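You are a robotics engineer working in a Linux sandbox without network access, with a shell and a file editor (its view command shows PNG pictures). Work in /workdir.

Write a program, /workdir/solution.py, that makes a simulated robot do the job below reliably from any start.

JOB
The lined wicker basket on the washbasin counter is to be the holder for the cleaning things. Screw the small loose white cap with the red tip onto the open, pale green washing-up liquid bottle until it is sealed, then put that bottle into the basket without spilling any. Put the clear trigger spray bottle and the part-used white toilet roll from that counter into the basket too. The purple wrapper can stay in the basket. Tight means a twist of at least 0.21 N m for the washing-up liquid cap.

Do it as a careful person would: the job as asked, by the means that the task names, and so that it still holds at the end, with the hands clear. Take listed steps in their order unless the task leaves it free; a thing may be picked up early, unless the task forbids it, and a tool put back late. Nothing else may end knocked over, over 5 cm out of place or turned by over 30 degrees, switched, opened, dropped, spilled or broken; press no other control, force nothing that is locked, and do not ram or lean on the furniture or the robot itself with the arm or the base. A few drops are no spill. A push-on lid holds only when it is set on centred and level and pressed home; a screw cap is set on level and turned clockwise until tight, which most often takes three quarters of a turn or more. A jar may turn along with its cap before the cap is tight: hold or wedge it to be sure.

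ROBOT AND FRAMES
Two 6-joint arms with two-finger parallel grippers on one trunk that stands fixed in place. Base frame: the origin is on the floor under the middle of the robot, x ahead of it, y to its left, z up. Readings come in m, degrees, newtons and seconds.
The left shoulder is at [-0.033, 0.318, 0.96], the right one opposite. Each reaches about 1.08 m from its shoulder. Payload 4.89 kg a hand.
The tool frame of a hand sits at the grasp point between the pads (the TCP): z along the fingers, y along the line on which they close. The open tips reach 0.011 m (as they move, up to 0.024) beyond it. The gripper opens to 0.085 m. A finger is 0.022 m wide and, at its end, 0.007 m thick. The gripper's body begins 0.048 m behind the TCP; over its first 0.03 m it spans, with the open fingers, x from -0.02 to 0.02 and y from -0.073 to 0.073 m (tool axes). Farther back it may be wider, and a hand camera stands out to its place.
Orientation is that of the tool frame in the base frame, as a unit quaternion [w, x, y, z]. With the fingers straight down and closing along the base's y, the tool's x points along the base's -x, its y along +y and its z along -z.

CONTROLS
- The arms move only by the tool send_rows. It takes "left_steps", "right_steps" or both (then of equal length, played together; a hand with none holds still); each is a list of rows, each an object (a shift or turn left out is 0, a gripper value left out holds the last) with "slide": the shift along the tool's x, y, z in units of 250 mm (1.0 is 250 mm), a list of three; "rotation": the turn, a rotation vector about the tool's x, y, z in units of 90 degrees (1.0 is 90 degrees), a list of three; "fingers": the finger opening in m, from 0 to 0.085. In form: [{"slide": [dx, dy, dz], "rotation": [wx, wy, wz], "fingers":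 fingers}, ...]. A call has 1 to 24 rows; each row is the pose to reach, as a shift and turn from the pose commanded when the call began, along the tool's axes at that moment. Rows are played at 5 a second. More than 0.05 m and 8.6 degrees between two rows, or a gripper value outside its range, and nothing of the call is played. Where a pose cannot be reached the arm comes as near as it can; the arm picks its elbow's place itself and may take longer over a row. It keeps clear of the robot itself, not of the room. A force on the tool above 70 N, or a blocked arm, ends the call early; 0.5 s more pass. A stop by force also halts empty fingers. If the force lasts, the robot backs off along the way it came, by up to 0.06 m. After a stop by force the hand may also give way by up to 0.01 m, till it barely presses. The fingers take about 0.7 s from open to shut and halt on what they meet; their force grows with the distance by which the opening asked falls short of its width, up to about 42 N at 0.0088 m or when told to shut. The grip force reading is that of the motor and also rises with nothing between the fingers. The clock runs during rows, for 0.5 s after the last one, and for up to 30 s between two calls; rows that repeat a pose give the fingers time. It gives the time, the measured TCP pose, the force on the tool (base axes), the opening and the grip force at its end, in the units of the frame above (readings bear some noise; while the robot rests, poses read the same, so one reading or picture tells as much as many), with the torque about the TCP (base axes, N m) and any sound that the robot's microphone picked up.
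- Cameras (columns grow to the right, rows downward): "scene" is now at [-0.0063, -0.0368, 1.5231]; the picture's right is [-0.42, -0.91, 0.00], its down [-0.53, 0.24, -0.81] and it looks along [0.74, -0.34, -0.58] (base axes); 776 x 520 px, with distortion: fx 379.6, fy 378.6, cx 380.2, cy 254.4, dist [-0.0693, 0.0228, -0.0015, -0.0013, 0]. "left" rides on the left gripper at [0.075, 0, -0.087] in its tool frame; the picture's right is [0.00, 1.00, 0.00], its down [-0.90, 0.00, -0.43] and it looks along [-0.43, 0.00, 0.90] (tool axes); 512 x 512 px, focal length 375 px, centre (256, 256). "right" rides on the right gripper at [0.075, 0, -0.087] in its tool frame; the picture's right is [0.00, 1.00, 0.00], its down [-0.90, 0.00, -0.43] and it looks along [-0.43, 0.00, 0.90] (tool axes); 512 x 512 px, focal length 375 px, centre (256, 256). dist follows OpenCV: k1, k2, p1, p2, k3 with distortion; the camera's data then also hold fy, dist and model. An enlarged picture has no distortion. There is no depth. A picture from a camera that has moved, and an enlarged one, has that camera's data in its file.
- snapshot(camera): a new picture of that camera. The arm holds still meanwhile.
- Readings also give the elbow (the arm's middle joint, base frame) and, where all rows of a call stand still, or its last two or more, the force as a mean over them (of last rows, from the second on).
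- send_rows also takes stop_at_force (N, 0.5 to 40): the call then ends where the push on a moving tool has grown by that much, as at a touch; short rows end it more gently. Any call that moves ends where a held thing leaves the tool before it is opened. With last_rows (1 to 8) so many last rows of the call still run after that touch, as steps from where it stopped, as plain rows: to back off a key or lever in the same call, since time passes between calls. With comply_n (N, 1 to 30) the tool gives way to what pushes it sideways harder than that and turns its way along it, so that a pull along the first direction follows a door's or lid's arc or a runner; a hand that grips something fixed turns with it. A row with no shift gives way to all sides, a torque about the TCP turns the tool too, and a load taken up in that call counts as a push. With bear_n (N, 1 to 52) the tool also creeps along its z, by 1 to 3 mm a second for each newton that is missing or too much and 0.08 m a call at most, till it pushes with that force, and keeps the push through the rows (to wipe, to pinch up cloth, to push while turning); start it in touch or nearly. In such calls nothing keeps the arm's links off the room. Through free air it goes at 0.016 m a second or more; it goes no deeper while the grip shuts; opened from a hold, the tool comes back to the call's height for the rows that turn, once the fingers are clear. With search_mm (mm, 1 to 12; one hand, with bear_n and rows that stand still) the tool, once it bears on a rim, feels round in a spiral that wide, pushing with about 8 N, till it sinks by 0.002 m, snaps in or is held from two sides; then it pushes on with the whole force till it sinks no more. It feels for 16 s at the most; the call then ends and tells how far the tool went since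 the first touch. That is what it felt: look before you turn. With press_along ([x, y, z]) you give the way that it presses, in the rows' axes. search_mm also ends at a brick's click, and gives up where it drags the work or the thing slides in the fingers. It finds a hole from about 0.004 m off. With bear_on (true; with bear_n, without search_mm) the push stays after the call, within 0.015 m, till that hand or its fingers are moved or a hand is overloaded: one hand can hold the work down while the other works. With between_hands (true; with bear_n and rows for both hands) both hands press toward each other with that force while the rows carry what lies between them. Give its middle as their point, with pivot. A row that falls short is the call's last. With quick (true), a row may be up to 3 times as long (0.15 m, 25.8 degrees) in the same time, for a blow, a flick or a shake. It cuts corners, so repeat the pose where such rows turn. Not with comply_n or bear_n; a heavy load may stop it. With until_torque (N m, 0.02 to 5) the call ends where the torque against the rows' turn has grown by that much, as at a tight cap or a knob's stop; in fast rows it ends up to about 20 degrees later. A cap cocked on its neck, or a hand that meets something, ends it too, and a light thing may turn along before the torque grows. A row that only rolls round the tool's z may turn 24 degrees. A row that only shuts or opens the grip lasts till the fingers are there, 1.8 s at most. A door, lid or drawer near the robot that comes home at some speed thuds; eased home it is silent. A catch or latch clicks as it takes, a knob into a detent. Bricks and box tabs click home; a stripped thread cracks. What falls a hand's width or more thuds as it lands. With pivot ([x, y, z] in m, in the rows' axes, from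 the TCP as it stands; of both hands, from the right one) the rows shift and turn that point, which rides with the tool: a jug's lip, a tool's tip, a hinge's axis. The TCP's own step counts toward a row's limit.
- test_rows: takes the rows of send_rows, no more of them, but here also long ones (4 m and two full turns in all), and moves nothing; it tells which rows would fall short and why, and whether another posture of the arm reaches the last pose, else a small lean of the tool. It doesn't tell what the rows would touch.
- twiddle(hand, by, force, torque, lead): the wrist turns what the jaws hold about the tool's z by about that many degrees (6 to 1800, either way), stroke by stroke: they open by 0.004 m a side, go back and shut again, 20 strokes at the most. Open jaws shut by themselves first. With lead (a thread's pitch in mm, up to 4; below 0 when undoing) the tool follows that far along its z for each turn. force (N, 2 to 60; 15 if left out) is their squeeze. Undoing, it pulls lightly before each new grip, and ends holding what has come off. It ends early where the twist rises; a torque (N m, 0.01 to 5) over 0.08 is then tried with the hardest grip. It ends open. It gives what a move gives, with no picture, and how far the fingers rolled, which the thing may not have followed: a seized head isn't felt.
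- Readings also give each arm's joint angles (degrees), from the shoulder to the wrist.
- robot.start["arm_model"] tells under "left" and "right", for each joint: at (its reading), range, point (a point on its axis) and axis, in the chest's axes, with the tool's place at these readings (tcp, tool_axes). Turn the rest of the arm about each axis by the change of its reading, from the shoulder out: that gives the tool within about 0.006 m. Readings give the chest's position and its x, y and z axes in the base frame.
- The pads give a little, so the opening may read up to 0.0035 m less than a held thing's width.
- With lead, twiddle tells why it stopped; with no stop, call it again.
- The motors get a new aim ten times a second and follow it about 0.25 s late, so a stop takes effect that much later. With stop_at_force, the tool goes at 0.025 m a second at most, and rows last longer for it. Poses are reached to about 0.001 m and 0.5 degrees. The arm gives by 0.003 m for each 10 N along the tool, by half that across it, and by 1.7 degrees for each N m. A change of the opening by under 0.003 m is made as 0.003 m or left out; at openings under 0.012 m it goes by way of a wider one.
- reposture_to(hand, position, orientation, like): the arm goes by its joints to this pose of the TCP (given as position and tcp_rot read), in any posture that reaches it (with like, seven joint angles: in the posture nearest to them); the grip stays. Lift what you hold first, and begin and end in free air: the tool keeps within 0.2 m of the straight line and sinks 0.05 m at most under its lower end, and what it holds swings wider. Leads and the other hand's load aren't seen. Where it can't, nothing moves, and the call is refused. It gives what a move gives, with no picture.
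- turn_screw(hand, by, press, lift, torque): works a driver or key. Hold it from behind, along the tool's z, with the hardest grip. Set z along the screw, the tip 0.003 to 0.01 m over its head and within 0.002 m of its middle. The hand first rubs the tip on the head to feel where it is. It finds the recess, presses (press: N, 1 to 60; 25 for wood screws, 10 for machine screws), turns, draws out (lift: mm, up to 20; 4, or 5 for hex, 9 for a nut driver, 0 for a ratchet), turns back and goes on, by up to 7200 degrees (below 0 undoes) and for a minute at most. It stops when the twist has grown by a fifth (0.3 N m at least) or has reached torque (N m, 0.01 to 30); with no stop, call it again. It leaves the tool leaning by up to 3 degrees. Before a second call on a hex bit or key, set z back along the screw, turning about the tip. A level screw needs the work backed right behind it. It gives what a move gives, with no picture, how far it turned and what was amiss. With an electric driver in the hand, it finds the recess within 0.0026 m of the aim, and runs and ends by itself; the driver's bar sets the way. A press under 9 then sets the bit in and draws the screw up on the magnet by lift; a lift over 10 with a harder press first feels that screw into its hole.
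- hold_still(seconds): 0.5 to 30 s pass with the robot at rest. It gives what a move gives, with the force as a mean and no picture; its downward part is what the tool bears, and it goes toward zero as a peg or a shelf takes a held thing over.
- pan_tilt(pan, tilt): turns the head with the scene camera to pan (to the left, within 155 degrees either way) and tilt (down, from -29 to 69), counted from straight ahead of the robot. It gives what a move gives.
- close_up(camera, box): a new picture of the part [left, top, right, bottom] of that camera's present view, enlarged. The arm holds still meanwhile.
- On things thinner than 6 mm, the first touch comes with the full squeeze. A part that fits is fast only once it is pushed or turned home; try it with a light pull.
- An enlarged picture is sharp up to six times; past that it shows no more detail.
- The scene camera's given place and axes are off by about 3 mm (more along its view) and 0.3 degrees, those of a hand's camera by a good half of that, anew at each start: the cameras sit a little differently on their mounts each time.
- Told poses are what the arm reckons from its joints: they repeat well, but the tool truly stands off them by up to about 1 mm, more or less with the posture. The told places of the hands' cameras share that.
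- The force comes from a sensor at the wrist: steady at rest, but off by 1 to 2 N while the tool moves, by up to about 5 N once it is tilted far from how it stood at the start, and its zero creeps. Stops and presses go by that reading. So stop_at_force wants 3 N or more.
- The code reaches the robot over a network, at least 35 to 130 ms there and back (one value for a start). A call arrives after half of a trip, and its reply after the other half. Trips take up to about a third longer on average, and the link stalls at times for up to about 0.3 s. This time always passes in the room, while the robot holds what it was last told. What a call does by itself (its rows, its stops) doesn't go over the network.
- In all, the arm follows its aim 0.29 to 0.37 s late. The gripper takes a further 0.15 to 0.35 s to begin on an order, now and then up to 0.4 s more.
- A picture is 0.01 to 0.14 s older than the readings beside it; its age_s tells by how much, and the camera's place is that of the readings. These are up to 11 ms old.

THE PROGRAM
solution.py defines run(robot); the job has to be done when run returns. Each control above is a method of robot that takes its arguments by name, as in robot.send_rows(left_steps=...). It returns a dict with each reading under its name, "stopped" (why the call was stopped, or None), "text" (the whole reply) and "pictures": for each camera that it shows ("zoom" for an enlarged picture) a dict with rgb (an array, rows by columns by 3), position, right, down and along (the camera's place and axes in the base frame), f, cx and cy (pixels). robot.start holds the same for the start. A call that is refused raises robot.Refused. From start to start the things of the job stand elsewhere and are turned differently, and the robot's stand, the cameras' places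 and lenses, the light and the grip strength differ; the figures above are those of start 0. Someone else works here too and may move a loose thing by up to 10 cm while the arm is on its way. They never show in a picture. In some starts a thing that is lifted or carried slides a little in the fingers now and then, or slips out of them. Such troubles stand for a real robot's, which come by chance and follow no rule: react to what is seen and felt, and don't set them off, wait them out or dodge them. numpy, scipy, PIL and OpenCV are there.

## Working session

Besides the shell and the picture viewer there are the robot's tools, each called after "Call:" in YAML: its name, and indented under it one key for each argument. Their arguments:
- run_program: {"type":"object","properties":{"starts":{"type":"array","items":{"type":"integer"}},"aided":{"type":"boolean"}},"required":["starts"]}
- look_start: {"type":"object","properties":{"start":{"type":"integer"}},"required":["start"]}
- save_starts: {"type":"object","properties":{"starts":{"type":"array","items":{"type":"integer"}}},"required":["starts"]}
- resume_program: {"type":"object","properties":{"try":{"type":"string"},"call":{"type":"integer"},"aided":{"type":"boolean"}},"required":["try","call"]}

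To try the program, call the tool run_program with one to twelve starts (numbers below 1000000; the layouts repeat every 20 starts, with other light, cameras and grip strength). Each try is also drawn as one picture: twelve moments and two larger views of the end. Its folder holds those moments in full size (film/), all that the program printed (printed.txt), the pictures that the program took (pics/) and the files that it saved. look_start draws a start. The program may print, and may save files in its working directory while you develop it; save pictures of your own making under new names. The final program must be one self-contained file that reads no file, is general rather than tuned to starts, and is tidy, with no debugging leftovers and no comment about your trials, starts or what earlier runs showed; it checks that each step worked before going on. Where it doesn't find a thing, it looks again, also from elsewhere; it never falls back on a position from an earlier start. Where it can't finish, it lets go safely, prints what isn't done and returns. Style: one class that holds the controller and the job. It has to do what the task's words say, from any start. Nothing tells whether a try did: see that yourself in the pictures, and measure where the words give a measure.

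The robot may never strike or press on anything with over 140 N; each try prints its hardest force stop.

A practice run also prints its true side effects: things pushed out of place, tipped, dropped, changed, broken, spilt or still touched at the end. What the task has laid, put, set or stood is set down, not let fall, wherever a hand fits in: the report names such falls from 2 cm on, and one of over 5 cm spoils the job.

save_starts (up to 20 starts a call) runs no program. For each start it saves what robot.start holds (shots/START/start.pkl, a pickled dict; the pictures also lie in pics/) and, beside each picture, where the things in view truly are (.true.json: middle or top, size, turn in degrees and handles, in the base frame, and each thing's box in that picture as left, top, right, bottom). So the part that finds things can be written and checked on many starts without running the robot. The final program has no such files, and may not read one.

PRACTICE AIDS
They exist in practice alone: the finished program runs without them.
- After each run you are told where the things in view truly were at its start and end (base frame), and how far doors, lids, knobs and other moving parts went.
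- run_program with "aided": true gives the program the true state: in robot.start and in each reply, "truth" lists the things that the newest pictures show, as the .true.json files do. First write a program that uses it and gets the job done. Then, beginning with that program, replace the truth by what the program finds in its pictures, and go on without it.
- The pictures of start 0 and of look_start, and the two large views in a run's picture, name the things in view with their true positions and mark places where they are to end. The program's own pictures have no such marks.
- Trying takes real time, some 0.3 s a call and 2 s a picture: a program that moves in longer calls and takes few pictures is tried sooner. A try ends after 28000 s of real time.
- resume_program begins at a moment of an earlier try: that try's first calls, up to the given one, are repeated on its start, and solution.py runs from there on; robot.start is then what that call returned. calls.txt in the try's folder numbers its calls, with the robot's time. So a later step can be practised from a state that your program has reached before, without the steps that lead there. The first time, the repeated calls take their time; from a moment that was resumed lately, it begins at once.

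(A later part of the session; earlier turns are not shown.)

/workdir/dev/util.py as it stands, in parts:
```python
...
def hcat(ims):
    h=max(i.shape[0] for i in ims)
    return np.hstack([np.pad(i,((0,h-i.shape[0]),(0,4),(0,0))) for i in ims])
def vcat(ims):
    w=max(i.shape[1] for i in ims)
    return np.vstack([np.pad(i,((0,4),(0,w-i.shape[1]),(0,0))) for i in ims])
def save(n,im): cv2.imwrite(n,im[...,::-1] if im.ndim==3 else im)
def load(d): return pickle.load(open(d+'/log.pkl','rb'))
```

View /workdir/tmp/a.png

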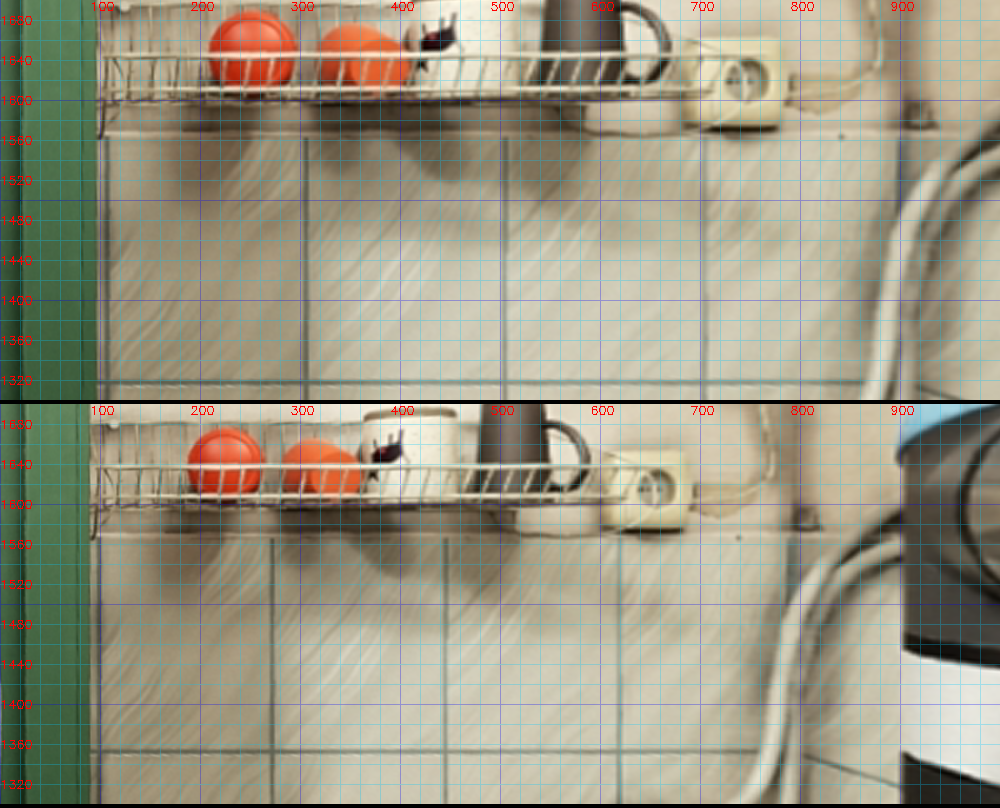

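Call:
run_program:
  starts: [20,41,62,83,104,2026,3047,50089,700031,1054,31417,999999]
  aided: true

```text
start 20: the program ran to its end; ended at 12 s after 14 calls; force stops 0; side effects: none; picture: runs/012_start20/film.png
truly, at the start (base frame, m): washing-up liquid bottle middle [0.817, -0.377, 0.944], turned -130.0 degrees; lined wicker basket middle [0.707, -0.226, 0.948], turned -180.0 degrees; glass cleaner spray middle [0.769, -0.48, 0.978], turned 5.0 degrees; part-used toilet roll middle [0.667, -0.372, 0.896], turned -179.0 degrees; dark teal towel middle [0.494, 0.343, 1.288], its own corners [[0.611, 0.316, 0.894], [0.387, 0.372, 0.885], [0.362, 0.341, 1.284], [0.593, 0.292, 1.274]], 7% lying open
truly, at the end (base frame, m): washing-up liquid bottle middle [0.817, -0.377, 0.944], turned -130.0 degrees; lined wicker basket middle [0.707, -0.226, 0.948], turned -180.0 degrees; glass cleaner spray middle [0.769, -0.48, 0.978], turned 5.0 degrees; part-used toilet roll middle [0.667, -0.372, 0.896], turned -179.0 degrees; red spray trigger middle [0.729, -0.484, 1.068], turned to -0.0 degrees (shut 0.0, open 22.0); washing-up liquid cap middle [0.62, -0.48, 0.867], turned -180.0 degrees; hot tap knob middle [0.826, -0.733, 1.096], turned to 0.0 degrees (shut 0.0, open 90.0); blue tap lever middle [0.849, -0.704, 1.248], turned to 0.0 degrees (shut 0.0, open 90.0); purple toilet roll pack middle [0.707, -0.228, 0.928]; dark teal towel middle [0.494, 0.343, 1.288], its own corners [[0.611, 0.316, 0.894], [0.387, 0.372, 0.885], [0.362, 0.341, 1.284], [0.593, 0.292, 1.274]], 7% lying open; hand soap bottle middle [0.808, -0.835, 0.963], turned -149.0 degrees
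truly, parts that move: red spray trigger turns from 0 (shut) to 22 (open) degrees: -0 at the start, -0 to -0 on the way, -0 at the end; blue tap lever turns from 0 (shut) to 90 (open) degrees: 0 at the start, 0 to 0 on the way, 0 at the end; hot tap knob turns from 0 (shut) to 90 (open) degrees: 0 at the start, 0 to 0 on the way, 0 at the end

start 41: the program ran to its end; ended at 10 s after 14 calls; force stops 0; side effects: none; picture: runs/012_start41/film.png
truly, at the start (base frame, m): washing-up liquid bottle middle [0.87, -0.422, 0.944], turned -88.0 degrees; lined wicker basket middle [0.707, -0.226, 0.948], turned -180.0 degrees; glass cleaner spray middle [0.775, -0.445, 0.978], turned -105.0 degrees; part-used toilet roll middle [0.665, -0.4, 0.896], turned 137.0 degrees; dark teal towel middle [0.494, 0.342, 1.288], its own corners [[0.611, 0.316, 0.894], [0.387, 0.371, 0.885], [0.361, 0.341, 1.284], [0.593, 0.293, 1.274]], 7% lying open; heater cord middle [0.304, -0.848, 1.34]; red spray trigger middle [0.785, -0.406, 1.068], turned to -0.0 degrees (shut 0.0, open 22.0)
truly, at the end (base frame, m): washing-up liquid bottle middle [0.87, -0.422, 0.944], turned -88.0 degrees; lined wicker basket middle [0.707, -0.226, 0.948], turned -180.0 degrees; glass cleaner spray middle [0.775, -0.445, 0.978], turned -105.0 degrees; part-used toilet roll middle [0.665, -0.4, 0.896], turned 137.0 degrees; red spray trigger middle [0.785, -0.406, 1.068], turned to -0.0 degrees (shut 0.0, open 22.0); washing-up liquid cap middle [0.62, -0.48, 0.867], turned -180.0 degrees; hot tap knob middle [0.826, -0.733, 1.096], turned to 0.0 degrees (shut 0.0, open 90.0); blue tap lever middle [0.849, -0.704, 1.248], turned to 0.0 degrees (shut 0.0, open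 90.0); purple toilet roll pack middle [0.707, -0.228, 0.928]; dark teal towel middle [0.494, 0.342, 1.288], its own corners [[0.611, 0.316, 0.894], [0.387, 0.371, 0.885], [0.361, 0.341, 1.284], [0.593, 0.293, 1.274]], 7% lying open; hand soap bottle middle [0.808, -0.835, 0.963], turned -149.0 degrees
truly, parts that move: red spray trigger turns from 0 (shut) to 22 (open) degrees: -0 at the start, -0 to -0 on the way, -0 at the end; blue tap lever turns from 0 (shut) to 90 (open) degrees: 0 at the start, 0 to 0 on the way, 0 at the end; hot tap knob turns from 0 (shut) to 90 (open) degrees: 0 at the start, 0 to 0 on the way, 0 at the end; hand soap pump slides from 0 (shut) to 12 (open) mm: -0 at the start, -0 to -0 on the way, -0 at the end

start 62: the program ran to its end; ended at 11 s after 14 calls; force stops 0; side effects: none; picture: runs/012_start62/film.png
truly, at the start (base frame, m): washing-up liquid bottle middle [0.867, -0.455, 0.944], turned 71.0 degrees; lined wicker basket middle [0.737, -0.201, 0.948], turned -169.0 degrees; glass cleaner spray middle [0.758, -0.443, 0.978], turned -166.0 degrees; part-used toilet roll middle [0.63, -0.374, 0.896], turned -81.0 degrees; dark teal towel middle [0.494, 0.343, 1.288], its own corners [[0.611, 0.316, 0.894], [0.387, 0.372, 0.885], [0.361, 0.341, 1.284], [0.593, 0.292, 1.274]], 7% lying open
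truly, at the end (base frame, m): washing-up liquid bottle middle [0.867, -0.455, 0.944], turned 71.0 degrees; lined wicker basket middle [0.737, -0.201, 0.948], turned -169.0 degrees; glass cleaner spray middle [0.758, -0.443, 0.978], turned -166.0 degrees; part-used toilet roll middle [0.63, -0.374, 0.896], turned -81.0 degrees; red spray trigger middle [0.796, -0.433, 1.068], turned to -0.0 degrees (shut 0.0, open 22.0); washing-up liquid cap middle [0.62, -0.48, 0.867], turned -180.0 degrees; hot tap knob middle [0.826, -0.733, 1.096], turned to 0.0 degrees (shut 0.0, open 90.0); blue tap lever middle [0.849, -0.704, 1.248], turned to 0.0 degrees (shut 0.0, open 90.0); dark teal towel middle [0.494, 0.343, 1.288], its own corners [[0.611, 0.316, 0.894], [0.387, 0.372, 0.885], [0.361, 0.341, 1.284], [0.593, 0.292, 1.274]], 7% lying open; purple toilet roll pack middle [0.738, -0.208, 0.923]; hand soap bottle middle [0.808, -0.835, 0.963], turned -149.0 degrees
truly, parts that move: red spray trigger turns from 0 (shut) to 22 (open) degrees: -0 at the start, -0 to -0 on the way, -0 at the end; blue tap lever turns from 0 (shut) to 90 (open) degrees: 0 at the start, 0 to 0 on the way, 0 at the end; hot tap knob turns from 0 (shut) to 90 (open) degrees: 0 at the start, 0 to 0 on the way, 0 at the end; hand soap pump slides from 0 (shut) to 12 (open) mm: -0 at the start, -0 to -0 on the way, -0 at the end

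start 83: the program ran to its end; ended at 11 s after 14 calls; force stops 0; side effects: none; picture: runs/012_start83/film.png
truly, at the start (base frame, m): washing-up liquid bottle middle [0.816, -0.377, 0.944], turned -130.0 degrees; lined wicker basket middle [0.76, -0.189, 0.948], turned -5.0 degrees; glass cleaner spray middle [0.752, -0.473, 0.978], turned -8.0 degrees; part-used toilet roll middle [0.653, -0.366, 0.896], turned 124.0 degrees; dark teal towel middle [0.494, 0.342, 1.288], its own corners [[0.611, 0.316, 0.894], [0.387, 0.372, 0.885], [0.362, 0.341, 1.284], [0.593, 0.292, 1.274]], 7% lying open; heater cord middle [0.304, -0.848, 1.34]; red spray trigger middle [0.713, -0.467, 1.068], turned to -0.0 degrees (shut 0.0, open 22.0)
truly, at the end (base frame, m): washing-up liquid bottle middle [0.816, -0.377, 0.944], turned -130.0 degrees; lined wicker basket middle [0.76, -0.189, 0.948], turned -5.0 degrees; glass cleaner spray middle [0.752, -0.473, 0.978], turned -8.0 degrees; part-used toilet roll middle [0.653, -0.366, 0.896], turned 124.0 degrees; red spray trigger middle [0.713, -0.467, 1.068], turned to -0.0 degrees (shut 0.0, open 22.0); washing-up liquid cap middle [0.62, -0.48, 0.867], turned 180.0 degrees; hot tap knob middle [0.826, -0.733, 1.096], turned to 0.0 degrees (shut 0.0, open 90.0); blue tap lever middle [0.849, -0.704, 1.248], turned to 0.0 degrees (shut 0.0, open 90.0); dark teal towel middle [0.494, 0.342, 1.288], its own corners [[0.611, 0.316, 0.894], [0.387, 0.372, 0.885], [0.362, 0.341, 1.284], [0.593, 0.292, 1.274]], 7% lying open; purple toilet roll pack middle [0.761, -0.182, 0.922]; hand soap bottle middle [0.808, -0.836, 0.963], turned -149.0 degrees
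truly, parts that move: red spray trigger turns from 0 (shut) to 22 (open) degrees: -0 at the start, -0 to -0 on the way, -0 at the end; blue tap lever turns from 0 (shut) to 90 (open) degrees: 0 at the start, 0 to 0 on the way, 0 at the end; hot tap knob turns from 0 (shut) to 90 (open) degrees: 0 at the start, 0 to 0 on the way, 0 at the end; hand soap pump slides from 0 (shut) to 12 (open) mm: -0 at the start, -0 to -0 on the way, -0 at the end

start 104: the program ran to its end; ended at 10 s after 14 calls; force stops 0; side effects: none; picture: runs/012_start104/film.png
truly, at the start (base frame, m): washing-up liquid bottle middle [0.792, -0.35, 0.944], turned 15.0 degrees; lined wicker basket middle [0.664, -0.183, 0.948], turned -180.0 degrees; glass cleaner spray middle [0.758, -0.443, 0.978], turned -166.0 degrees; part-used toilet roll middle [0.648, -0.411, 0.896], turned -180.0 degrees; dark teal towel middle [0.494, 0.343, 1.288], its own corners [[0.611, 0.316, 0.894], [0.387, 0.372, 0.885], [0.362, 0.341, 1.284], [0.593, 0.292, 1.274]], 7% lying open
truly, at the end (base frame, m): washing-up liquid bottle middle [0.792, -0.35, 0.944], turned 15.0 degrees; lined wicker basket middle [0.664, -0.183, 0.948], turned -180.0 degrees; glass cleaner spray middle [0.758, -0.443, 0.978], turned -166.0 degrees; part-used toilet roll middle [0.648, -0.411, 0.896], turned -180.0 degrees; red spray trigger middle [0.796, -0.433, 1.068], turned to -0.0 degrees (shut 0.0, open 22.0); washing-up liquid cap middle [0.62, -0.48, 0.867], turned -180.0 degrees; hot tap knob middle [0.826, -0.733, 1.096], turned to 0.0 degrees (shut 0.0, open 90.0); blue tap lever middle [0.849, -0.704, 1.248], turned to 0.0 degrees (shut 0.0, open 90.0); dark teal towel middle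 [0.494, 0.343, 1.288], its own corners [[0.611, 0.316, 0.894], [0.387, 0.372, 0.885], [0.362, 0.341, 1.284], [0.593, 0.292, 1.274]], 7% lying open; purple toilet roll pack middle [0.664, -0.19, 0.923]; hand soap pump middle [0.804, -0.828, 1.039], slid to -0.0 (shut 0.0, open 0.012); hand soap bottle middle [0.808, -0.835, 0.963], turned -149.0 degrees
truly, parts that move: red spray trigger turns from 0 (shut) to 22 (open) degrees: -0 at the start, -0 to -0 on the way, -0 at the end; blue tap lever turns from 0 (shut) to 90 (open) degrees: 0 at the start, 0 to 0 on the way, 0 at the end; hot tap knob turns from 0 (shut) to 90 (open) degrees: 0 at the start, 0 to 0 on the way, 0 at the end; hand soap pump slides from 0 (shut) to 12 (open) mm: -0 at the start, -0 to -0 on the way, -0 at the end

start 2026: the program ran to its end; ended at 12 s after 14 calls; force stops 0; side effects: none; picture: runs/012_start2026/film.png
truly, at the start (base frame, m): washing-up liquid bottle middle [0.862, -0.453, 0.944], turned 92.0 degrees; lined wicker basket middle [0.722, -0.206, 0.948], turned -13.0 degrees; glass cleaner spray middle [0.758, -0.443, 0.978], turned -166.0 degrees; part-used toilet roll middle [0.624, -0.398, 0.896], turned 116.0 degrees; heater cord middle [0.304, -0.848, 1.34]; dark teal towel middle [0.494, 0.343, 1.288], its own corners [[0.611, 0.316, 0.894], [0.387, 0.372, 0.885], [0.362, 0.341, 1.284], [0.593, 0.292, 1.274]], 7% lying open
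truly, at the end (base frame, m): washing-up liquid bottle middle [0.862, -0.453, 0.944], turned 92.0 degrees; lined wicker basket middle [0.722, -0.206, 0.948], turned -13.0 degrees; glass cleaner spray middle [0.758, -0.443, 0.978], turned -166.0 degrees; part-used toilet roll middle [0.624, -0.398, 0.896], turned 116.0 degrees; red spray trigger middle [0.796, -0.433, 1.068], turned to -0.0 degrees (shut 0.0, open 22.0); washing-up liquid cap middle [0.62, -0.48, 0.867], turned -180.0 degrees; hot tap knob middle [0.826, -0.733, 1.096], turned to 0.0 degrees (shut 0.0, open 90.0); blue tap lever middle [0.849, -0.704, 1.248], turned to 0.0 degrees (shut 0.0, open 90.0); dark teal towel middle [0.494, 0.343, 1.288], its own corners [[0.611, 0.316, 0.894], [0.387, 0.372, 0.885], [0.362, 0.341, 1.284], [0.593, 0.292, 1.274]], 7% lying open; purple toilet roll pack middle [0.724, -0.199, 0.923]; hand soap bottle middle [0.808, -0.835, 0.963], turned -149.0 degrees
truly, parts that move: red spray trigger turns from 0 (shut) to 22 (open) degrees: -0 at the start, -0 to -0 on the way, -0 at the end; blue tap lever turns from 0 (shut) to 90 (open) degrees: 0 at the start, 0 to 0 on the way, 0 at the end; hot tap knob turns from 0 (shut) to 90 (open) degrees: 0 at the start, 0 to 0 on the way, 0 at the end; hand soap pump slides from 0 (shut) to 12 (open) mm: -0 at the start, -0 to -0 on the way, -0 at the end

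start 3047: the program ran to its end; ended at 11 s after 14 calls; force stops 0; side effects: none; picture: runs/012_start3047/film.png
truly, at the start (base frame, m): washing-up liquid bottle middle [0.766, -0.378, 0.944], turned 176.0 degrees; lined wicker basket middle [0.738, -0.228, 0.948], turned 4.0 degrees; glass cleaner spray middle [0.789, -0.474, 0.978], turned -15.0 degrees; part-used toilet roll middle [0.614, -0.392, 0.896], turned -27.0 degrees; heater cord middle [0.304, -0.848, 1.34]; dark teal towel middle [0.494, 0.342, 1.288], its own corners [[0.611, 0.316, 0.894], [0.387, 0.371, 0.885], [0.362, 0.341, 1.284], [0.593, 0.292, 1.274]], 7% lying open
truly, at the end (base frame, m): washing-up liquid bottle middle [0.766, -0.378, 0.944], turned 176.0 degrees; lined wicker basket middle [0.738, -0.228, 0.948], turned 4.0 degrees; glass cleaner spray middle [0.789, -0.474, 0.978], turned -15.0 degrees; part-used toilet roll middle [0.614, -0.392, 0.896], turned -27.0 degrees; red spray trigger middle [0.751, -0.463, 1.068], turned to -0.0 degrees (shut 0.0, open 22.0); washing-up liquid cap middle [0.62, -0.48, 0.867], turned 180.0 degrees; hot tap knob middle [0.826, -0.733, 1.096], turned to 0.0 degrees (shut 0.0, open 90.0); blue tap lever middle [0.849, -0.704, 1.248], turned to 0.0 degrees (shut 0.0, open 90.0); dark teal towel middle [0.494, 0.342, 1.288], its own corners [[0.611, 0.316, 0.894], [0.387, 0.371, 0.885], [0.362, 0.341, 1.284], [0.593, 0.292, 1.274]], 7% lying open; purple toilet roll pack middle [0.738, -0.222, 0.923]; hand soap bottle middle [0.808, -0.836, 0.963], turned -149.0 degrees
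truly, parts that move: red spray trigger turns from 0 (shut) to 22 (open) degrees: -0 at the start, -0 to -0 on the way, -0 at the end; blue tap lever turns from 0 (shut) to 90 (open) degrees: 0 at the start, 0 to 0 on the way, 0 at the end; hot tap knob turns from 0 (shut) to 90 (open) degrees: 0 at the start, 0 to 0 on the way, 0 at the end; hand soap pump slides from 0 (shut) to 12 (open) mm: -0 at the start, -0 to -0 on the way, -0 at the end

start 50089: the program ran to its end; ended at 11 s after 14 calls; force stops 0; side effects: none; picture: runs/012_start50089/film.png
truly, at the start (base frame, m): washing-up liquid bottle middle [0.867, -0.428, 0.944], turned -162.0 degrees; lined wicker basket middle [0.707, -0.226, 0.948], turned -180.0 degrees; glass cleaner spray middle [0.758, -0.443, 0.978], turned -166.0 degrees; part-used toilet roll middle [0.613, -0.401, 0.896], turned 27.0 degrees; dark teal towel middle [0.494, 0.343, 1.288], its own corners [[0.611, 0.316, 0.894], [0.387, 0.372, 0.885], [0.362, 0.341, 1.284], [0.593, 0.292, 1.274]], 7% lying open; heater cord middle [0.304, -0.848, 1.34]; red spray trigger middle [0.796, -0.433, 1.068], turned to -0.0 degrees (shut 0.0, open 22.0); washing-up liquid cap middle [0.62, -0.48, 0.867], turned -180.0 degrees
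truly, at the end (base frame, m): washing-up liquid bottle middle [0.867, -0.428, 0.944], turned -162.0 degrees; lined wicker basket middle [0.707, -0.226, 0.948], turned -180.0 degrees; glass cleaner spray middle [0.758, -0.443, 0.978], turned -166.0 degrees; part-used toilet roll middle [0.613, -0.401, 0.896], turned 27.0 degrees; red spray trigger middle [0.796, -0.433, 1.068], turned to -0.0 degrees (shut 0.0, open 22.0); washing-up liquid cap middle [0.62, -0.48, 0.867], turned -180.0 degrees; hot tap knob middle [0.826, -0.733, 1.096], turned to 0.0 degrees (shut 0.0, open 90.0); blue tap lever middle [0.849, -0.704, 1.248], turned to 0.0 degrees (shut 0.0, open 90.0); purple toilet roll pack middle [0.707, -0.228, 0.928]; dark teal towel middle [0.494, 0.343, 1.288], its own corners [[0.611, 0.316, 0.894], [0.387, 0.372, 0.885], [0.362, 0.341, 1.284], [0.593, 0.292, 1.274]], 7% lying open; hand soap pump middle [0.804, -0.828, 1.039], slid to -0.0 (shut 0.0, open 0.012); hand soap bottle middle [0.808, -0.835, 0.963], turned -149.0 degrees
truly, parts that move: red spray trigger turns from 0 (shut) to 22 (open) degrees: -0 at the start, -0 to -0 on the way, -0 at the end; blue tap lever turns from 0 (shut) to 90 (open) degrees: 0 at the start, 0 to 0 on the way, 0 at the end; hot tap knob turns from 0 (shut) to 90 (open) degrees: 0 at the start, 0 to 0 on the way, 0 at the end; hand soap pump slides from 0 (shut) to 12 (open) mm: -0 at the start, -0 to -0 on the way, -0 at the end

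start 700031: the program ran to its end; ended at 12 s after 14 calls; force stops 0; side effects: none; picture: runs/012_start700031/film.png
truly, at the start (base frame, m): washing-up liquid bottle middle [0.839, -0.349, 0.944], turned -89.0 degrees; lined wicker basket middle [0.729, -0.202, 0.948], turned -179.0 degrees; glass cleaner spray middle [0.818, -0.473, 0.978], turned -163.0 degrees; part-used toilet roll middle [0.697, -0.465, 0.896], turned 68.0 degrees; heater cord middle [0.304, -0.848, 1.34]; dark teal towel middle [0.494, 0.342, 1.288], its own corners [[0.611, 0.316, 0.894], [0.387, 0.372, 0.885], [0.362, 0.341, 1.284], [0.593, 0.292, 1.274]], 7% lying open
truly, at the end (base frame, m): washing-up liquid bottle middle [0.839, -0.349, 0.944], turned -89.0 degrees; lined wicker basket middle [0.729, -0.202, 0.948], turned -179.0 degrees; glass cleaner spray middle [0.818, -0.473, 0.978], turned -163.0 degrees; part-used toilet roll middle [0.697, -0.465, 0.896], turned 68.0 degrees; red spray trigger middle [0.856, -0.461, 1.068], turned to -0.0 degrees (shut 0.0, open 22.0); washing-up liquid cap middle [0.62, -0.48, 0.867], turned 180.0 degrees; hot tap knob middle [0.826, -0.733, 1.096], turned to 0.0 degrees (shut 0.0, open 90.0); blue tap lever middle [0.849, -0.704, 1.248], turned to 0.0 degrees (shut 0.0, open 90.0); dark teal towel middle [0.494, 0.342, 1.288], its own corners [[0.611, 0.316, 0.894], [0.387, 0.372, 0.885], [0.362, 0.341, 1.284], [0.593, 0.292, 1.274]], 7% lying open; purple toilet roll pack middle [0.728, -0.21, 0.923]; hand soap bottle middle [0.808, -0.836, 0.963], turned -149.0 degrees
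truly, parts that move: red spray trigger turns from 0 (shut) to 22 (open) degrees: -0 at the start, -0 to -0 on the way, -0 at the end; blue tap lever turns from 0 (shut) to 90 (open) degrees: 0 at the start, 0 to 0 on the way, 0 at the end; hot tap knob turns from 0 (shut) to 90 (open) degrees: 0 at the start, 0 to 0 on the way, 0 at the end; hand soap pump slides from 0 (shut) to 12 (open) mm: -0 at the start, -0 to -0 on the way, -0 at the end

start 1054: the program ran to its end; ended at 13 s after 14 calls; force stops 0; side effects: none; picture: runs/012_start1054/film.png
truly, at the start (base frame, m): washing-up liquid bottle middle [0.864, -0.325, 0.944], turned -85.0 degrees; lined wicker basket middle [0.707, -0.226, 0.948], turned -180.0 degrees; glass cleaner spray middle [0.735, -0.402, 0.978], turned -65.0 degrees; part-used toilet roll middle [0.615, -0.385, 0.896], turned -116.0 degrees; dark teal towel middle [0.494, 0.343, 1.288], its own corners [[0.61, 0.317, 0.894], [0.386, 0.372, 0.886], [0.362, 0.341, 1.283], [0.593, 0.292, 1.274]], 7% lying open
truly, at the end (base frame, m): washing-up liquid bottle middle [0.864, -0.325, 0.944], turned -85.0 degrees; lined wicker basket middle [0.707, -0.226, 0.948], turned -180.0 degrees; glass cleaner spray middle [0.735, -0.402, 0.978], turned -65.0 degrees; part-used toilet roll middle [0.615, -0.385, 0.896], turned -116.0 degrees; red spray trigger middle [0.718, -0.366, 1.068], turned to -0.0 degrees (shut 0.0, open 22.0); washing-up liquid cap middle [0.62, -0.48, 0.867], turned -180.0 degrees; hot tap knob middle [0.826, -0.733, 1.096], turned to 0.0 degrees (shut 0.0, open 90.0); blue tap lever middle [0.849, -0.704, 1.248], turned to 0.0 degrees (shut 0.0, open 90.0); purple toilet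 roll pack middle [0.707, -0.228, 0.928]; dark teal towel middle [0.494, 0.343, 1.288], its own corners [[0.61, 0.317, 0.894], [0.386, 0.372, 0.886], [0.362, 0.341, 1.283], [0.593, 0.292, 1.274]], 7% lying open; hand soap bottle middle [0.808, -0.835, 0.963], turned -149.0 degrees
truly, parts that move: red spray trigger turns from 0 (shut) to 22 (open) degrees: -0 at the start, -0 to -0 on the way, -0 at the end; blue tap lever turns from 0 (shut) to 90 (open) degrees: 0 at the start, 0 to 0 on the way, 0 at the end; hot tap knob turns from 0 (shut) to 90 (open) degrees: 0 at the start, 0 to 0 on the way, 0 at the end; hand soap pump slides from 0 (shut) to 12 (open) mm: -0 at the start, -0 to -0 on the way, -0 at the end

start 31417: the program ran to its end; ended at 11 s after 14 calls; force stops 0; side effects: none; picture: runs/012_start31417/film.png
truly, at the start (base frame, m): washing-up liquid bottle middle [0.817, -0.377, 0.944], turned -130.0 degrees; lined wicker basket middle [0.711, -0.2, 0.948], turned -89.0 degrees; glass cleaner spray middle [0.758, -0.443, 0.978], turned -166.0 degrees; part-used toilet roll middle [0.623, -0.399, 0.896], turned -16.0 degrees; dark teal towel middle [0.494, 0.343, 1.288], its own corners [[0.61, 0.317, 0.894], [0.386, 0.372, 0.885], [0.362, 0.341, 1.284], [0.593, 0.292, 1.274]], 7% lying open
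truly, at the end (base frame, m): washing-up liquid bottle middle [0.817, -0.377, 0.944], turned -130.0 degrees; lined wicker basket middle [0.711, -0.2, 0.948], turned -89.0 degrees; glass cleaner spray middle [0.758, -0.443, 0.978], turned -166.0 degrees; part-used toilet roll middle [0.623, -0.399, 0.896], turned -16.0 degrees; red spray trigger middle [0.796, -0.433, 1.068], turned to -0.0 degrees (shut 0.0, open 22.0); washing-up liquid cap middle [0.62, -0.48, 0.867], turned -180.0 degrees; hot tap knob middle [0.826, -0.733, 1.096], turned to 0.0 degrees (shut 0.0, open 90.0); blue tap lever middle [0.849, -0.704, 1.248], turned to 0.0 degrees (shut 0.0, open 90.0); dark teal towel middle [0.494, 0.343, 1.288], its own corners [[0.61, 0.317, 0.894], [0.386, 0.372, 0.885], [0.362, 0.341, 1.284], [0.593, 0.292, 1.274]], 7% lying open; hand soap pump middle [0.804, -0.828, 1.039], slid to -0.0 (shut 0.0, open 0.012); purple toilet roll pack middle [0.717, -0.2, 0.923]; hand soap bottle middle [0.808, -0.835, 0.963], turned -149.0 degrees
truly, parts that move: red spray trigger turns from 0 (shut) to 22 (open) degrees: -0 at the start, -0 to -0 on the way, -0 at the end; blue tap lever turns from 0 (shut) to 90 (open) degrees: 0 at the start, 0 to 0 on the way, 0 at the end; hot tap knob turns from 0 (shut) to 90 (open) degrees: 0 at the start, 0 to 0 on the way, 0 at the end; hand soap pump slides from 0 (shut) to 12 (open) mm: -0 at the start, -0 to -0 on the way, -0 at the end

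start 999999: the program ran to its end; ended at 13 s after 14 calls; force stops 0; side effects: none; picture: runs/012_start999999/film.png
truly, at the start (base frame, m): washing-up liquid bottle middle [0.863, -0.377, 0.944], turned 55.0 degrees; lined wicker basket middle [0.707, -0.226, 0.948], turned 180.0 degrees; glass cleaner spray middle [0.757, -0.478, 0.978], turned 172.0 degrees; part-used toilet roll middle [0.615, -0.406, 0.896], turned 39.0 degrees; dark teal towel middle [0.494, 0.342, 1.288], its own corners [[0.612, 0.316, 0.894], [0.388, 0.371, 0.885], [0.362, 0.341, 1.284], [0.593, 0.292, 1.274]], 7% lying open; heater cord middle [0.304, -0.848, 1.34]
truly, at the end (base frame, m): washing-up liquid bottle middle [0.863, -0.377, 0.944], turned 55.0 degrees; lined wicker basket middle [0.707, -0.226, 0.948], turned 180.0 degrees; glass cleaner spray middle [0.757, -0.478, 0.978], turned 172.0 degrees; part-used toilet roll middle [0.615, -0.406, 0.896], turned 39.0 degrees; red spray trigger middle [0.796, -0.483, 1.068], turned to -0.0 degrees (shut 0.0, open 22.0); washing-up liquid cap middle [0.62, -0.48, 0.867], turned 180.0 degrees; hot tap knob middle [0.826, -0.733, 1.096], turned to 0.0 degrees (shut 0.0, open 90.0); blue tap lever middle [0.849, -0.704, 1.248], turned to 0.0 degrees (shut 0.0, open 90.0); purple toilet roll pack middle [0.707, -0.229, 0.928]; dark teal towel middle [0.494, 0.342, 1.288], its own corners [[0.612, 0.316, 0.894], [0.388, 0.371, 0.885], [0.362, 0.341, 1.284], [0.593, 0.292, 1.274]], 7% lying open; hand soap bottle middle [0.808, -0.836, 0.963], turned -149.0 degrees
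truly, parts that move: blue tap lever turns from 0 (shut) to 90 (open) degrees: 0 at the start, 0 to 0 on the way, 0 at the end; red spray trigger turns from 0 (shut) to 22 (open) degrees: -0 at the start, -0 to -0 on the way, -0 at the end; hot tap knob turns from 0 (shut) to 90 (open) degrees: 0 at the start, 0 to 0 on the way, 0 at the end; hand soap pump slides from 0 (shut) to 12 (open) mm: -0 at the start, -0 to -0 on the way, -0 at the end
```

```bash
cd /workdir && ls && cat dev/base.py && cat dev/util.py && ls runs shots tmp | head -120
```

```text
dev
pics
runs
shots
solution.py
start0
tmp
import numpy as np, pickle, json, time
from scipy.spatial.transform import Rotation as Rot

def unit(v):
    v=np.asarray(v,float); return v/np.linalg.norm(v)
def frame(z,x):
    z=unit(z); x=unit(np.asarray(x,float)-z*np.dot(x,z)); return np.column_stack([x,np.cross(z,x),z])
def tool(yaw,lean,roll=0):
    """lean from straight down toward heading yaw; camera on the near/under side at roll 0"""
    R0=np.array([[-1.,0,0],[0,1,0],[0,0,-1]])
    return Rot.from_euler('z',yaw,degrees=True).as_matrix()@Rot.from_euler('y',-lean,degrees=True).as_matrix()@R0@Rot.from_euler('z',roll,degrees=True).as_matrix()
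class Dev:
    def __init__(s,robot):
        s.r=robot; s.last=robot.start; s.n=0; s.log=[]
    def pose(s,h):
        q=s.last[h+'_tcp_rot']
        return np.array(s.last[h+'_position']),Rot.from_quat([q[1],q[2],q[3],q[0]]).as_matrix()
    def call(s,name,show=False,**k):
        r=getattr(s.r,name)(**k)
        if 'right_position' in r: s.last=r
        if show: print(name,{a:b for a,b in k.items() if 'steps' not in a},'\n',r['text'],list(r.get('pictures',{})))
        elif r.get('stopped'): print(name,'STOPPED',r['stopped'])
        return r
    def move(s,h,p,R=None,f=None,step=0.04,ang=8,show=False,**k):
        p=np.asarray(p,float)
        while True:
            p0,R0=s.pose(h)
            if R is None: R=R0
            d=R0.T@(p-p0); w=Rot.from_matrix(R0.T@R).as_rotvec(degrees=True)
            n=int(max(1,np.ceil(np.linalg.norm(d)/step),np.ceil(np.linalg.norm(w)/ang)))
            rows=[dict(slide=list(d*i/n/0.25),rotation=list(w*i/n/90)) for i in range(1,min(n,24)+1)]
            if f is not None:
                for r in rows: r['fingers']=f
            r=s.call('send_rows',show=show,**{h+'_steps':rows},**k)
            if n<=24 or r.get('stopped'): 
                e=np.linalg.norm(s.pose(h)[0]-p)
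                if e>0.004: print('  short by',round(e,4),'at',p)
                return r
    def grip(s,h,f,n=1,show=False):
        return s.call('send_rows',show=show,**{h+'_steps':[dict(fingers=f)]*n})
    def snap(s,c,box=None,tag=''):
        r=s.call('snapshot',camera=c) if box is None else s.call('close_up',camera=c,box=box)
        pic=r['pictures'][c if box is None else 'zoom']
        s.log.append(dict(tag=tag,cam=c,pic=pic,truth=r.get('truth'),left=s.pose('left'),right=s.pose('right')))
        return pic
    def save(s):
        pickle.dump(s.log,open('log.pkl','wb'))
    def look(s,h,target,dist,yaw,pitch,roll=0,**k):
        """camera looks at target from dist, along heading yaw, pitch below the horizontal"""
        a=np.array([np.cos(np.radians(pitch))*np.cos(np.radians(yaw)),np.cos(np.radians(pitch))*np.sin(np.radians(yaw)),-np.sin(np.radians(pitch))])
        lean=90-pitch+(-25.46 if roll==0 else 25.46)
        R=tool(yaw,lean,roll)
        p=np.asarray(target)-a*dist-R@np.array([0.075,0,-0.087])
        return s.move(h,p,R,**k)
def proj(pic,P):
    d=np.asarray(P,float)-pic['position']; z=d@pic['along']
    return np.stack([pic['cx']+pic['f']*(d@pic['right'])/z,pic['cy']+pic.get('fy',pic['f'])*(d@pic['down'])/z],-1)
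def box_at(pic,P,half):
    u=proj(pic,P); r=half*pic['f']/((np.asarray(P)-pic['position'])@pic['along'])
    h,w=pic['rgb'].shape[:2]; r=min(r,h/2-1); u=np.clip(u,r,[w-r,h-r])
    return [int(u[0]-r),int(u[1]-r),int(u[0]+r),int(u[1]+r)]
def truth(T,k):
    return [t for t in T if k in t['name']][0]
def st(d,tag,h='right'):
    r=d.last; p,R=d.pose(h)
    print(tag,'t',r['time'],'p',p,'yaw %.1f'%np.degrees(np.arctan2(-R[1,0],-R[0,0])),'F',r[h+'_ft_force'],'M',r[h+'_moment'],'w',r[h+'_grip_width'],r[h+'_grasp_force'],'|',r['stopped'],'|',[l for l in r['text'].split('\n') if not l.startswith(('left_','right_','time','chest','head','right joints','left joints'))])
def tr(d,keys,cam='scene'):
    d.snap(cam); T=d.log[-1]['truth']
    for t in T:
        if any(k in t['name'] for k in keys): print('    ',{a:b for a,b in t.items() if a not in('size','box')})
import numpy as np, cv2, pickle, json, glob
def proj(pic,P):
    d=np.asarray(P,float)-pic['position']; z=d@np.asarray(pic['along'])
    x=(d@np.asarray(pic['right']))/z; y=(d@np.asarray(pic['down']))/z
    if 'dist' in pic:
        k1,k2,p1,p2,k3=pic['dist']; r=x*x+y*y; g=1+k1*r+k2*r*r+k3*r**3
        x,y=x*g+2*p1*x*y+p2*(r+2*x*x),y*g+p1*(r+2*y*y)+2*p2*x*y
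    return np.stack([pic['cx']+pic['f']*x,pic['cy']+pic.get('fy',pic['f'])*y],-1)
def rect(pic,o,u,v,ur,vr,res=0.0005,grid=0.01):
    a=np.arange(ur[0],ur[1],res); b=np.arange(vr[1],vr[0],-res)
    P=np.asarray(o)+a[None,:,None]*np.asarray(u)+b[:,None,None]*np.asarray(v)
    m=(proj(pic,P)-0.5).astype(np.float32)
    im=cv2.remap(pic['rgb'],m[...,0],m[...,1],cv2.INTER_CUBIC)
    if grid:
        ov=im.copy()
        for g in np.arange(np.ceil(ur[0]/grid),ur[1]/grid):
            x=int(round((g*grid-ur[0])/res)); cv2.line(ov,(x,0),(x,im.shape[0]),(0,0,255) if g%5==0 else (0,200,255),1)
        for g in np.arange(np.ceil(vr[0]/grid),vr[1]/grid):
            y=int(round((vr[1]-g*grid)/res)); cv2.line(ov,(0,y),(im.shape[1],y),(0,0,255) if g%5==0 else (0,200,255),1)
        im=cv2.addWeighted(im,0.7,ov,0.3,0)
        for g in np.arange(np.ceil(vr[0]/grid),vr[1]/grid):
            if g%2==0: cv2.putText(im,'%d'%round(g*grid*1000),(0,int(round((vr[1]-g*grid)/res))+4),0,0.4,(255,0,0),1)
        for g in np.arange(np.ceil(ur[0]/grid),ur[1]/grid):
            if g%5==0: cv2.putText(im,'%d'%round(g*grid*1000),(int(round((g*grid-ur[0])/res))-10,10),0,0.4,(255,0,0),1)
    return im
def side(pic,c,ur,vr,res=0.0005,yaw=None,z0=0.848,grid=0.01):
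    o=np.array([c[0],c[1],z0])
    if yaw is None:
        d=o-pic['position']; yaw=np.degrees(np.arctan2(d[1],d[0]))-90
    u=np.array([np.cos(np.radians(yaw)),np.sin(np.radians(yaw)),0])
    return rect(pic,o,u,[0,0,1],ur,vr,res,grid)
def hcat(ims):
    h=max(i.shape[0] for i in ims)
    return np.hstack([np.pad(i,((0,h-i.shape[0]),(0,4),(0,0))) for i in ims])
def vcat(ims):
    w=max(i.shape[1] for i in ims)
    return np.vstack([np.pad(i,((0,4),(0,w-i.shape[1]),(0,0))) for i in ims])
def save(n,im): cv2.imwrite(n,im[...,::-1] if im.ndim==3 else im)
def load(d): return pickle.load(open(d+'/log.pkl','rb'))
runs:
002_start17
003_start0
004_start11
004_start14
005_start3
006_start3
007_start3
008_start3
009_start3
011_start6
012_start104
012_start1054
012_start20
012_start2026
012_start3047
012_start31417
012_start41
012_start50089
012_start62
012_start700031
012_start83
012_start999999

shots:
0
1
10
1005
104
1054
11
12
13
14
15
16
17
18
19
2
20
2026
271838
3
3047
31417
4
40068
41
5
50089
5175
6
600010
62
7
700031
8
812
83
9
9296
933
999999

tmp:
a.png
b.png
m_r0.png
m_r12.png
m_r18.png
m_r6.png
m_s0.png
m_s12.png
m_s16.png
m_s4.png
m_s8.png
```

View /workdir/start0/pics/000_scene.png

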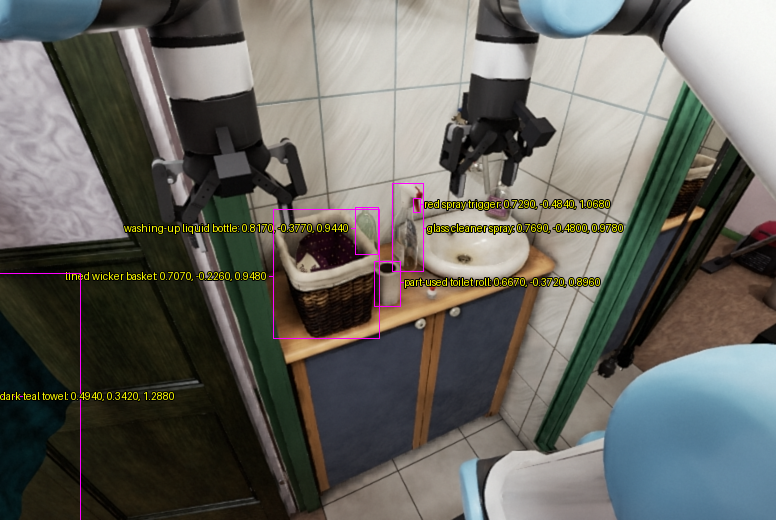

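```bash
cd /workdir && cat > dev/layouts.py <<'E'
import json,glob,pickle,numpy as np
def layout(s):
    T={}
    for f in glob.glob(f'/workdir/shots/{s}/pics/*.true.json'):
        d=json.load(open(f))
        d=d if isinstance(d,list) else d.get('things',d)
        for t in d: T[t['name']]=t
    return T
if __name__=='__main__':
    for s in range(20):
        T=layout(s)
        o=''
        for k in ['washing-up liquid bottle','glass cleaner spray','part-used toilet roll','lined wicker basket','red spray trigger']:
            t=T.get(k)
            o+=' | '+('%.3f %.3f %4.0f'%(t['centre'][0],t['centre'][1],t['yaw']) if t else ' '*18)
        print('%2d'%s,o)
    print(layout(0)['glass cleaner spray'])
E
python3 dev/layouts.py; python3 - <<'E'
import sys; sys.path.insert(0,'dev')
from util import *
L=load('runs/012_start62')
ims=[l['pic']['rgb'][::-1,::-1] for l in L]
print([(l['tag'],l['pic']['rgb'].shape) for l in L])
save('tmp/a.png',vcat([hcat(ims[:3]),hcat(ims[3:6])]))
s=pickle.load(open('shots/0/start.pkl','rb')); print(s.keys()); print(s['arm_model']['right'])
E
```

```text
[('survey', (512, 512, 3)), ('survey', (512, 512, 3)), ('survey', (512, 512, 3)), ('neck', (512, 512, 3)), ('survey', (512, 512, 3)), ('neck', (512, 512, 3)), ('survey', (512, 512, 3)), ('neck', (512, 512, 3))]
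dict_keys(['stopped', 'text', 'time', 'left_position', 'left_tcp_rot', 'left_ft_force', 'left_moment', 'left_grip_width', 'left_grasp_force', 'left_joint angles', 'left_elbow', 'right_position', 'right_tcp_rot', 'right_ft_force', 'right_moment', 'right_grip_width', 'right_grasp_force', 'right_joint angles', 'right_elbow', 'chest position', 'chest axes', 'head pan, tilt', 'pictures', 'arm_model'])
{'at': [-19.39, -20.01, 0.0, 84.87, 64.88, 90.0, -19.36], 'range': [[-170.0, 170.0], [-95.0, 112.0], [0.0, 0.0], [2.0, 164.0], [-66.0, 273.0], [-170.0, 170.0], [-175.0, 175.0]], 'point': [[0.06, -0.42, 0.0], [0.1058, -0.2898, 0.0], [0.1058, -0.2898, 0.0], [-0.0748, -0.3651, 0.3994], [0.2599, -0.4829, 0.5659], [0.3021, -0.3631, 0.5659], [0.3964, -0.3963, 0.4659]], 'axis': [[0.0, 0.0, 1.0], [0.3319, 0.9433, 0.0], [0.0, 0.0, 0.0], [0.3319, 0.9433, 0.0], [-0.3319, -0.9433, 0.0], [-0.9433, 0.3319, -0.0003], [0.0003, -0.0001, -1.0]], 'slides': [False, False, False, False, False, False, False], 'tcp': [0.3965, -0.3963, 0.3239], 'tool_axes': [[-1.0, 0.0004, -0.0003], [0.0004, 1.0, -0.0001], [0.0003, -0.0001, -1.0]]}Traceback (most recent call last):
  File "/workdir/dev/layouts.py", line 15, in <module>
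    o+=' | '+('%.3f %.3f %4.0f'%(t['centre'][0],t['centre'][1],t['yaw']) if t else ' '*18)
                                                               ~^^^^^^^
KeyError: 'yaw'
```

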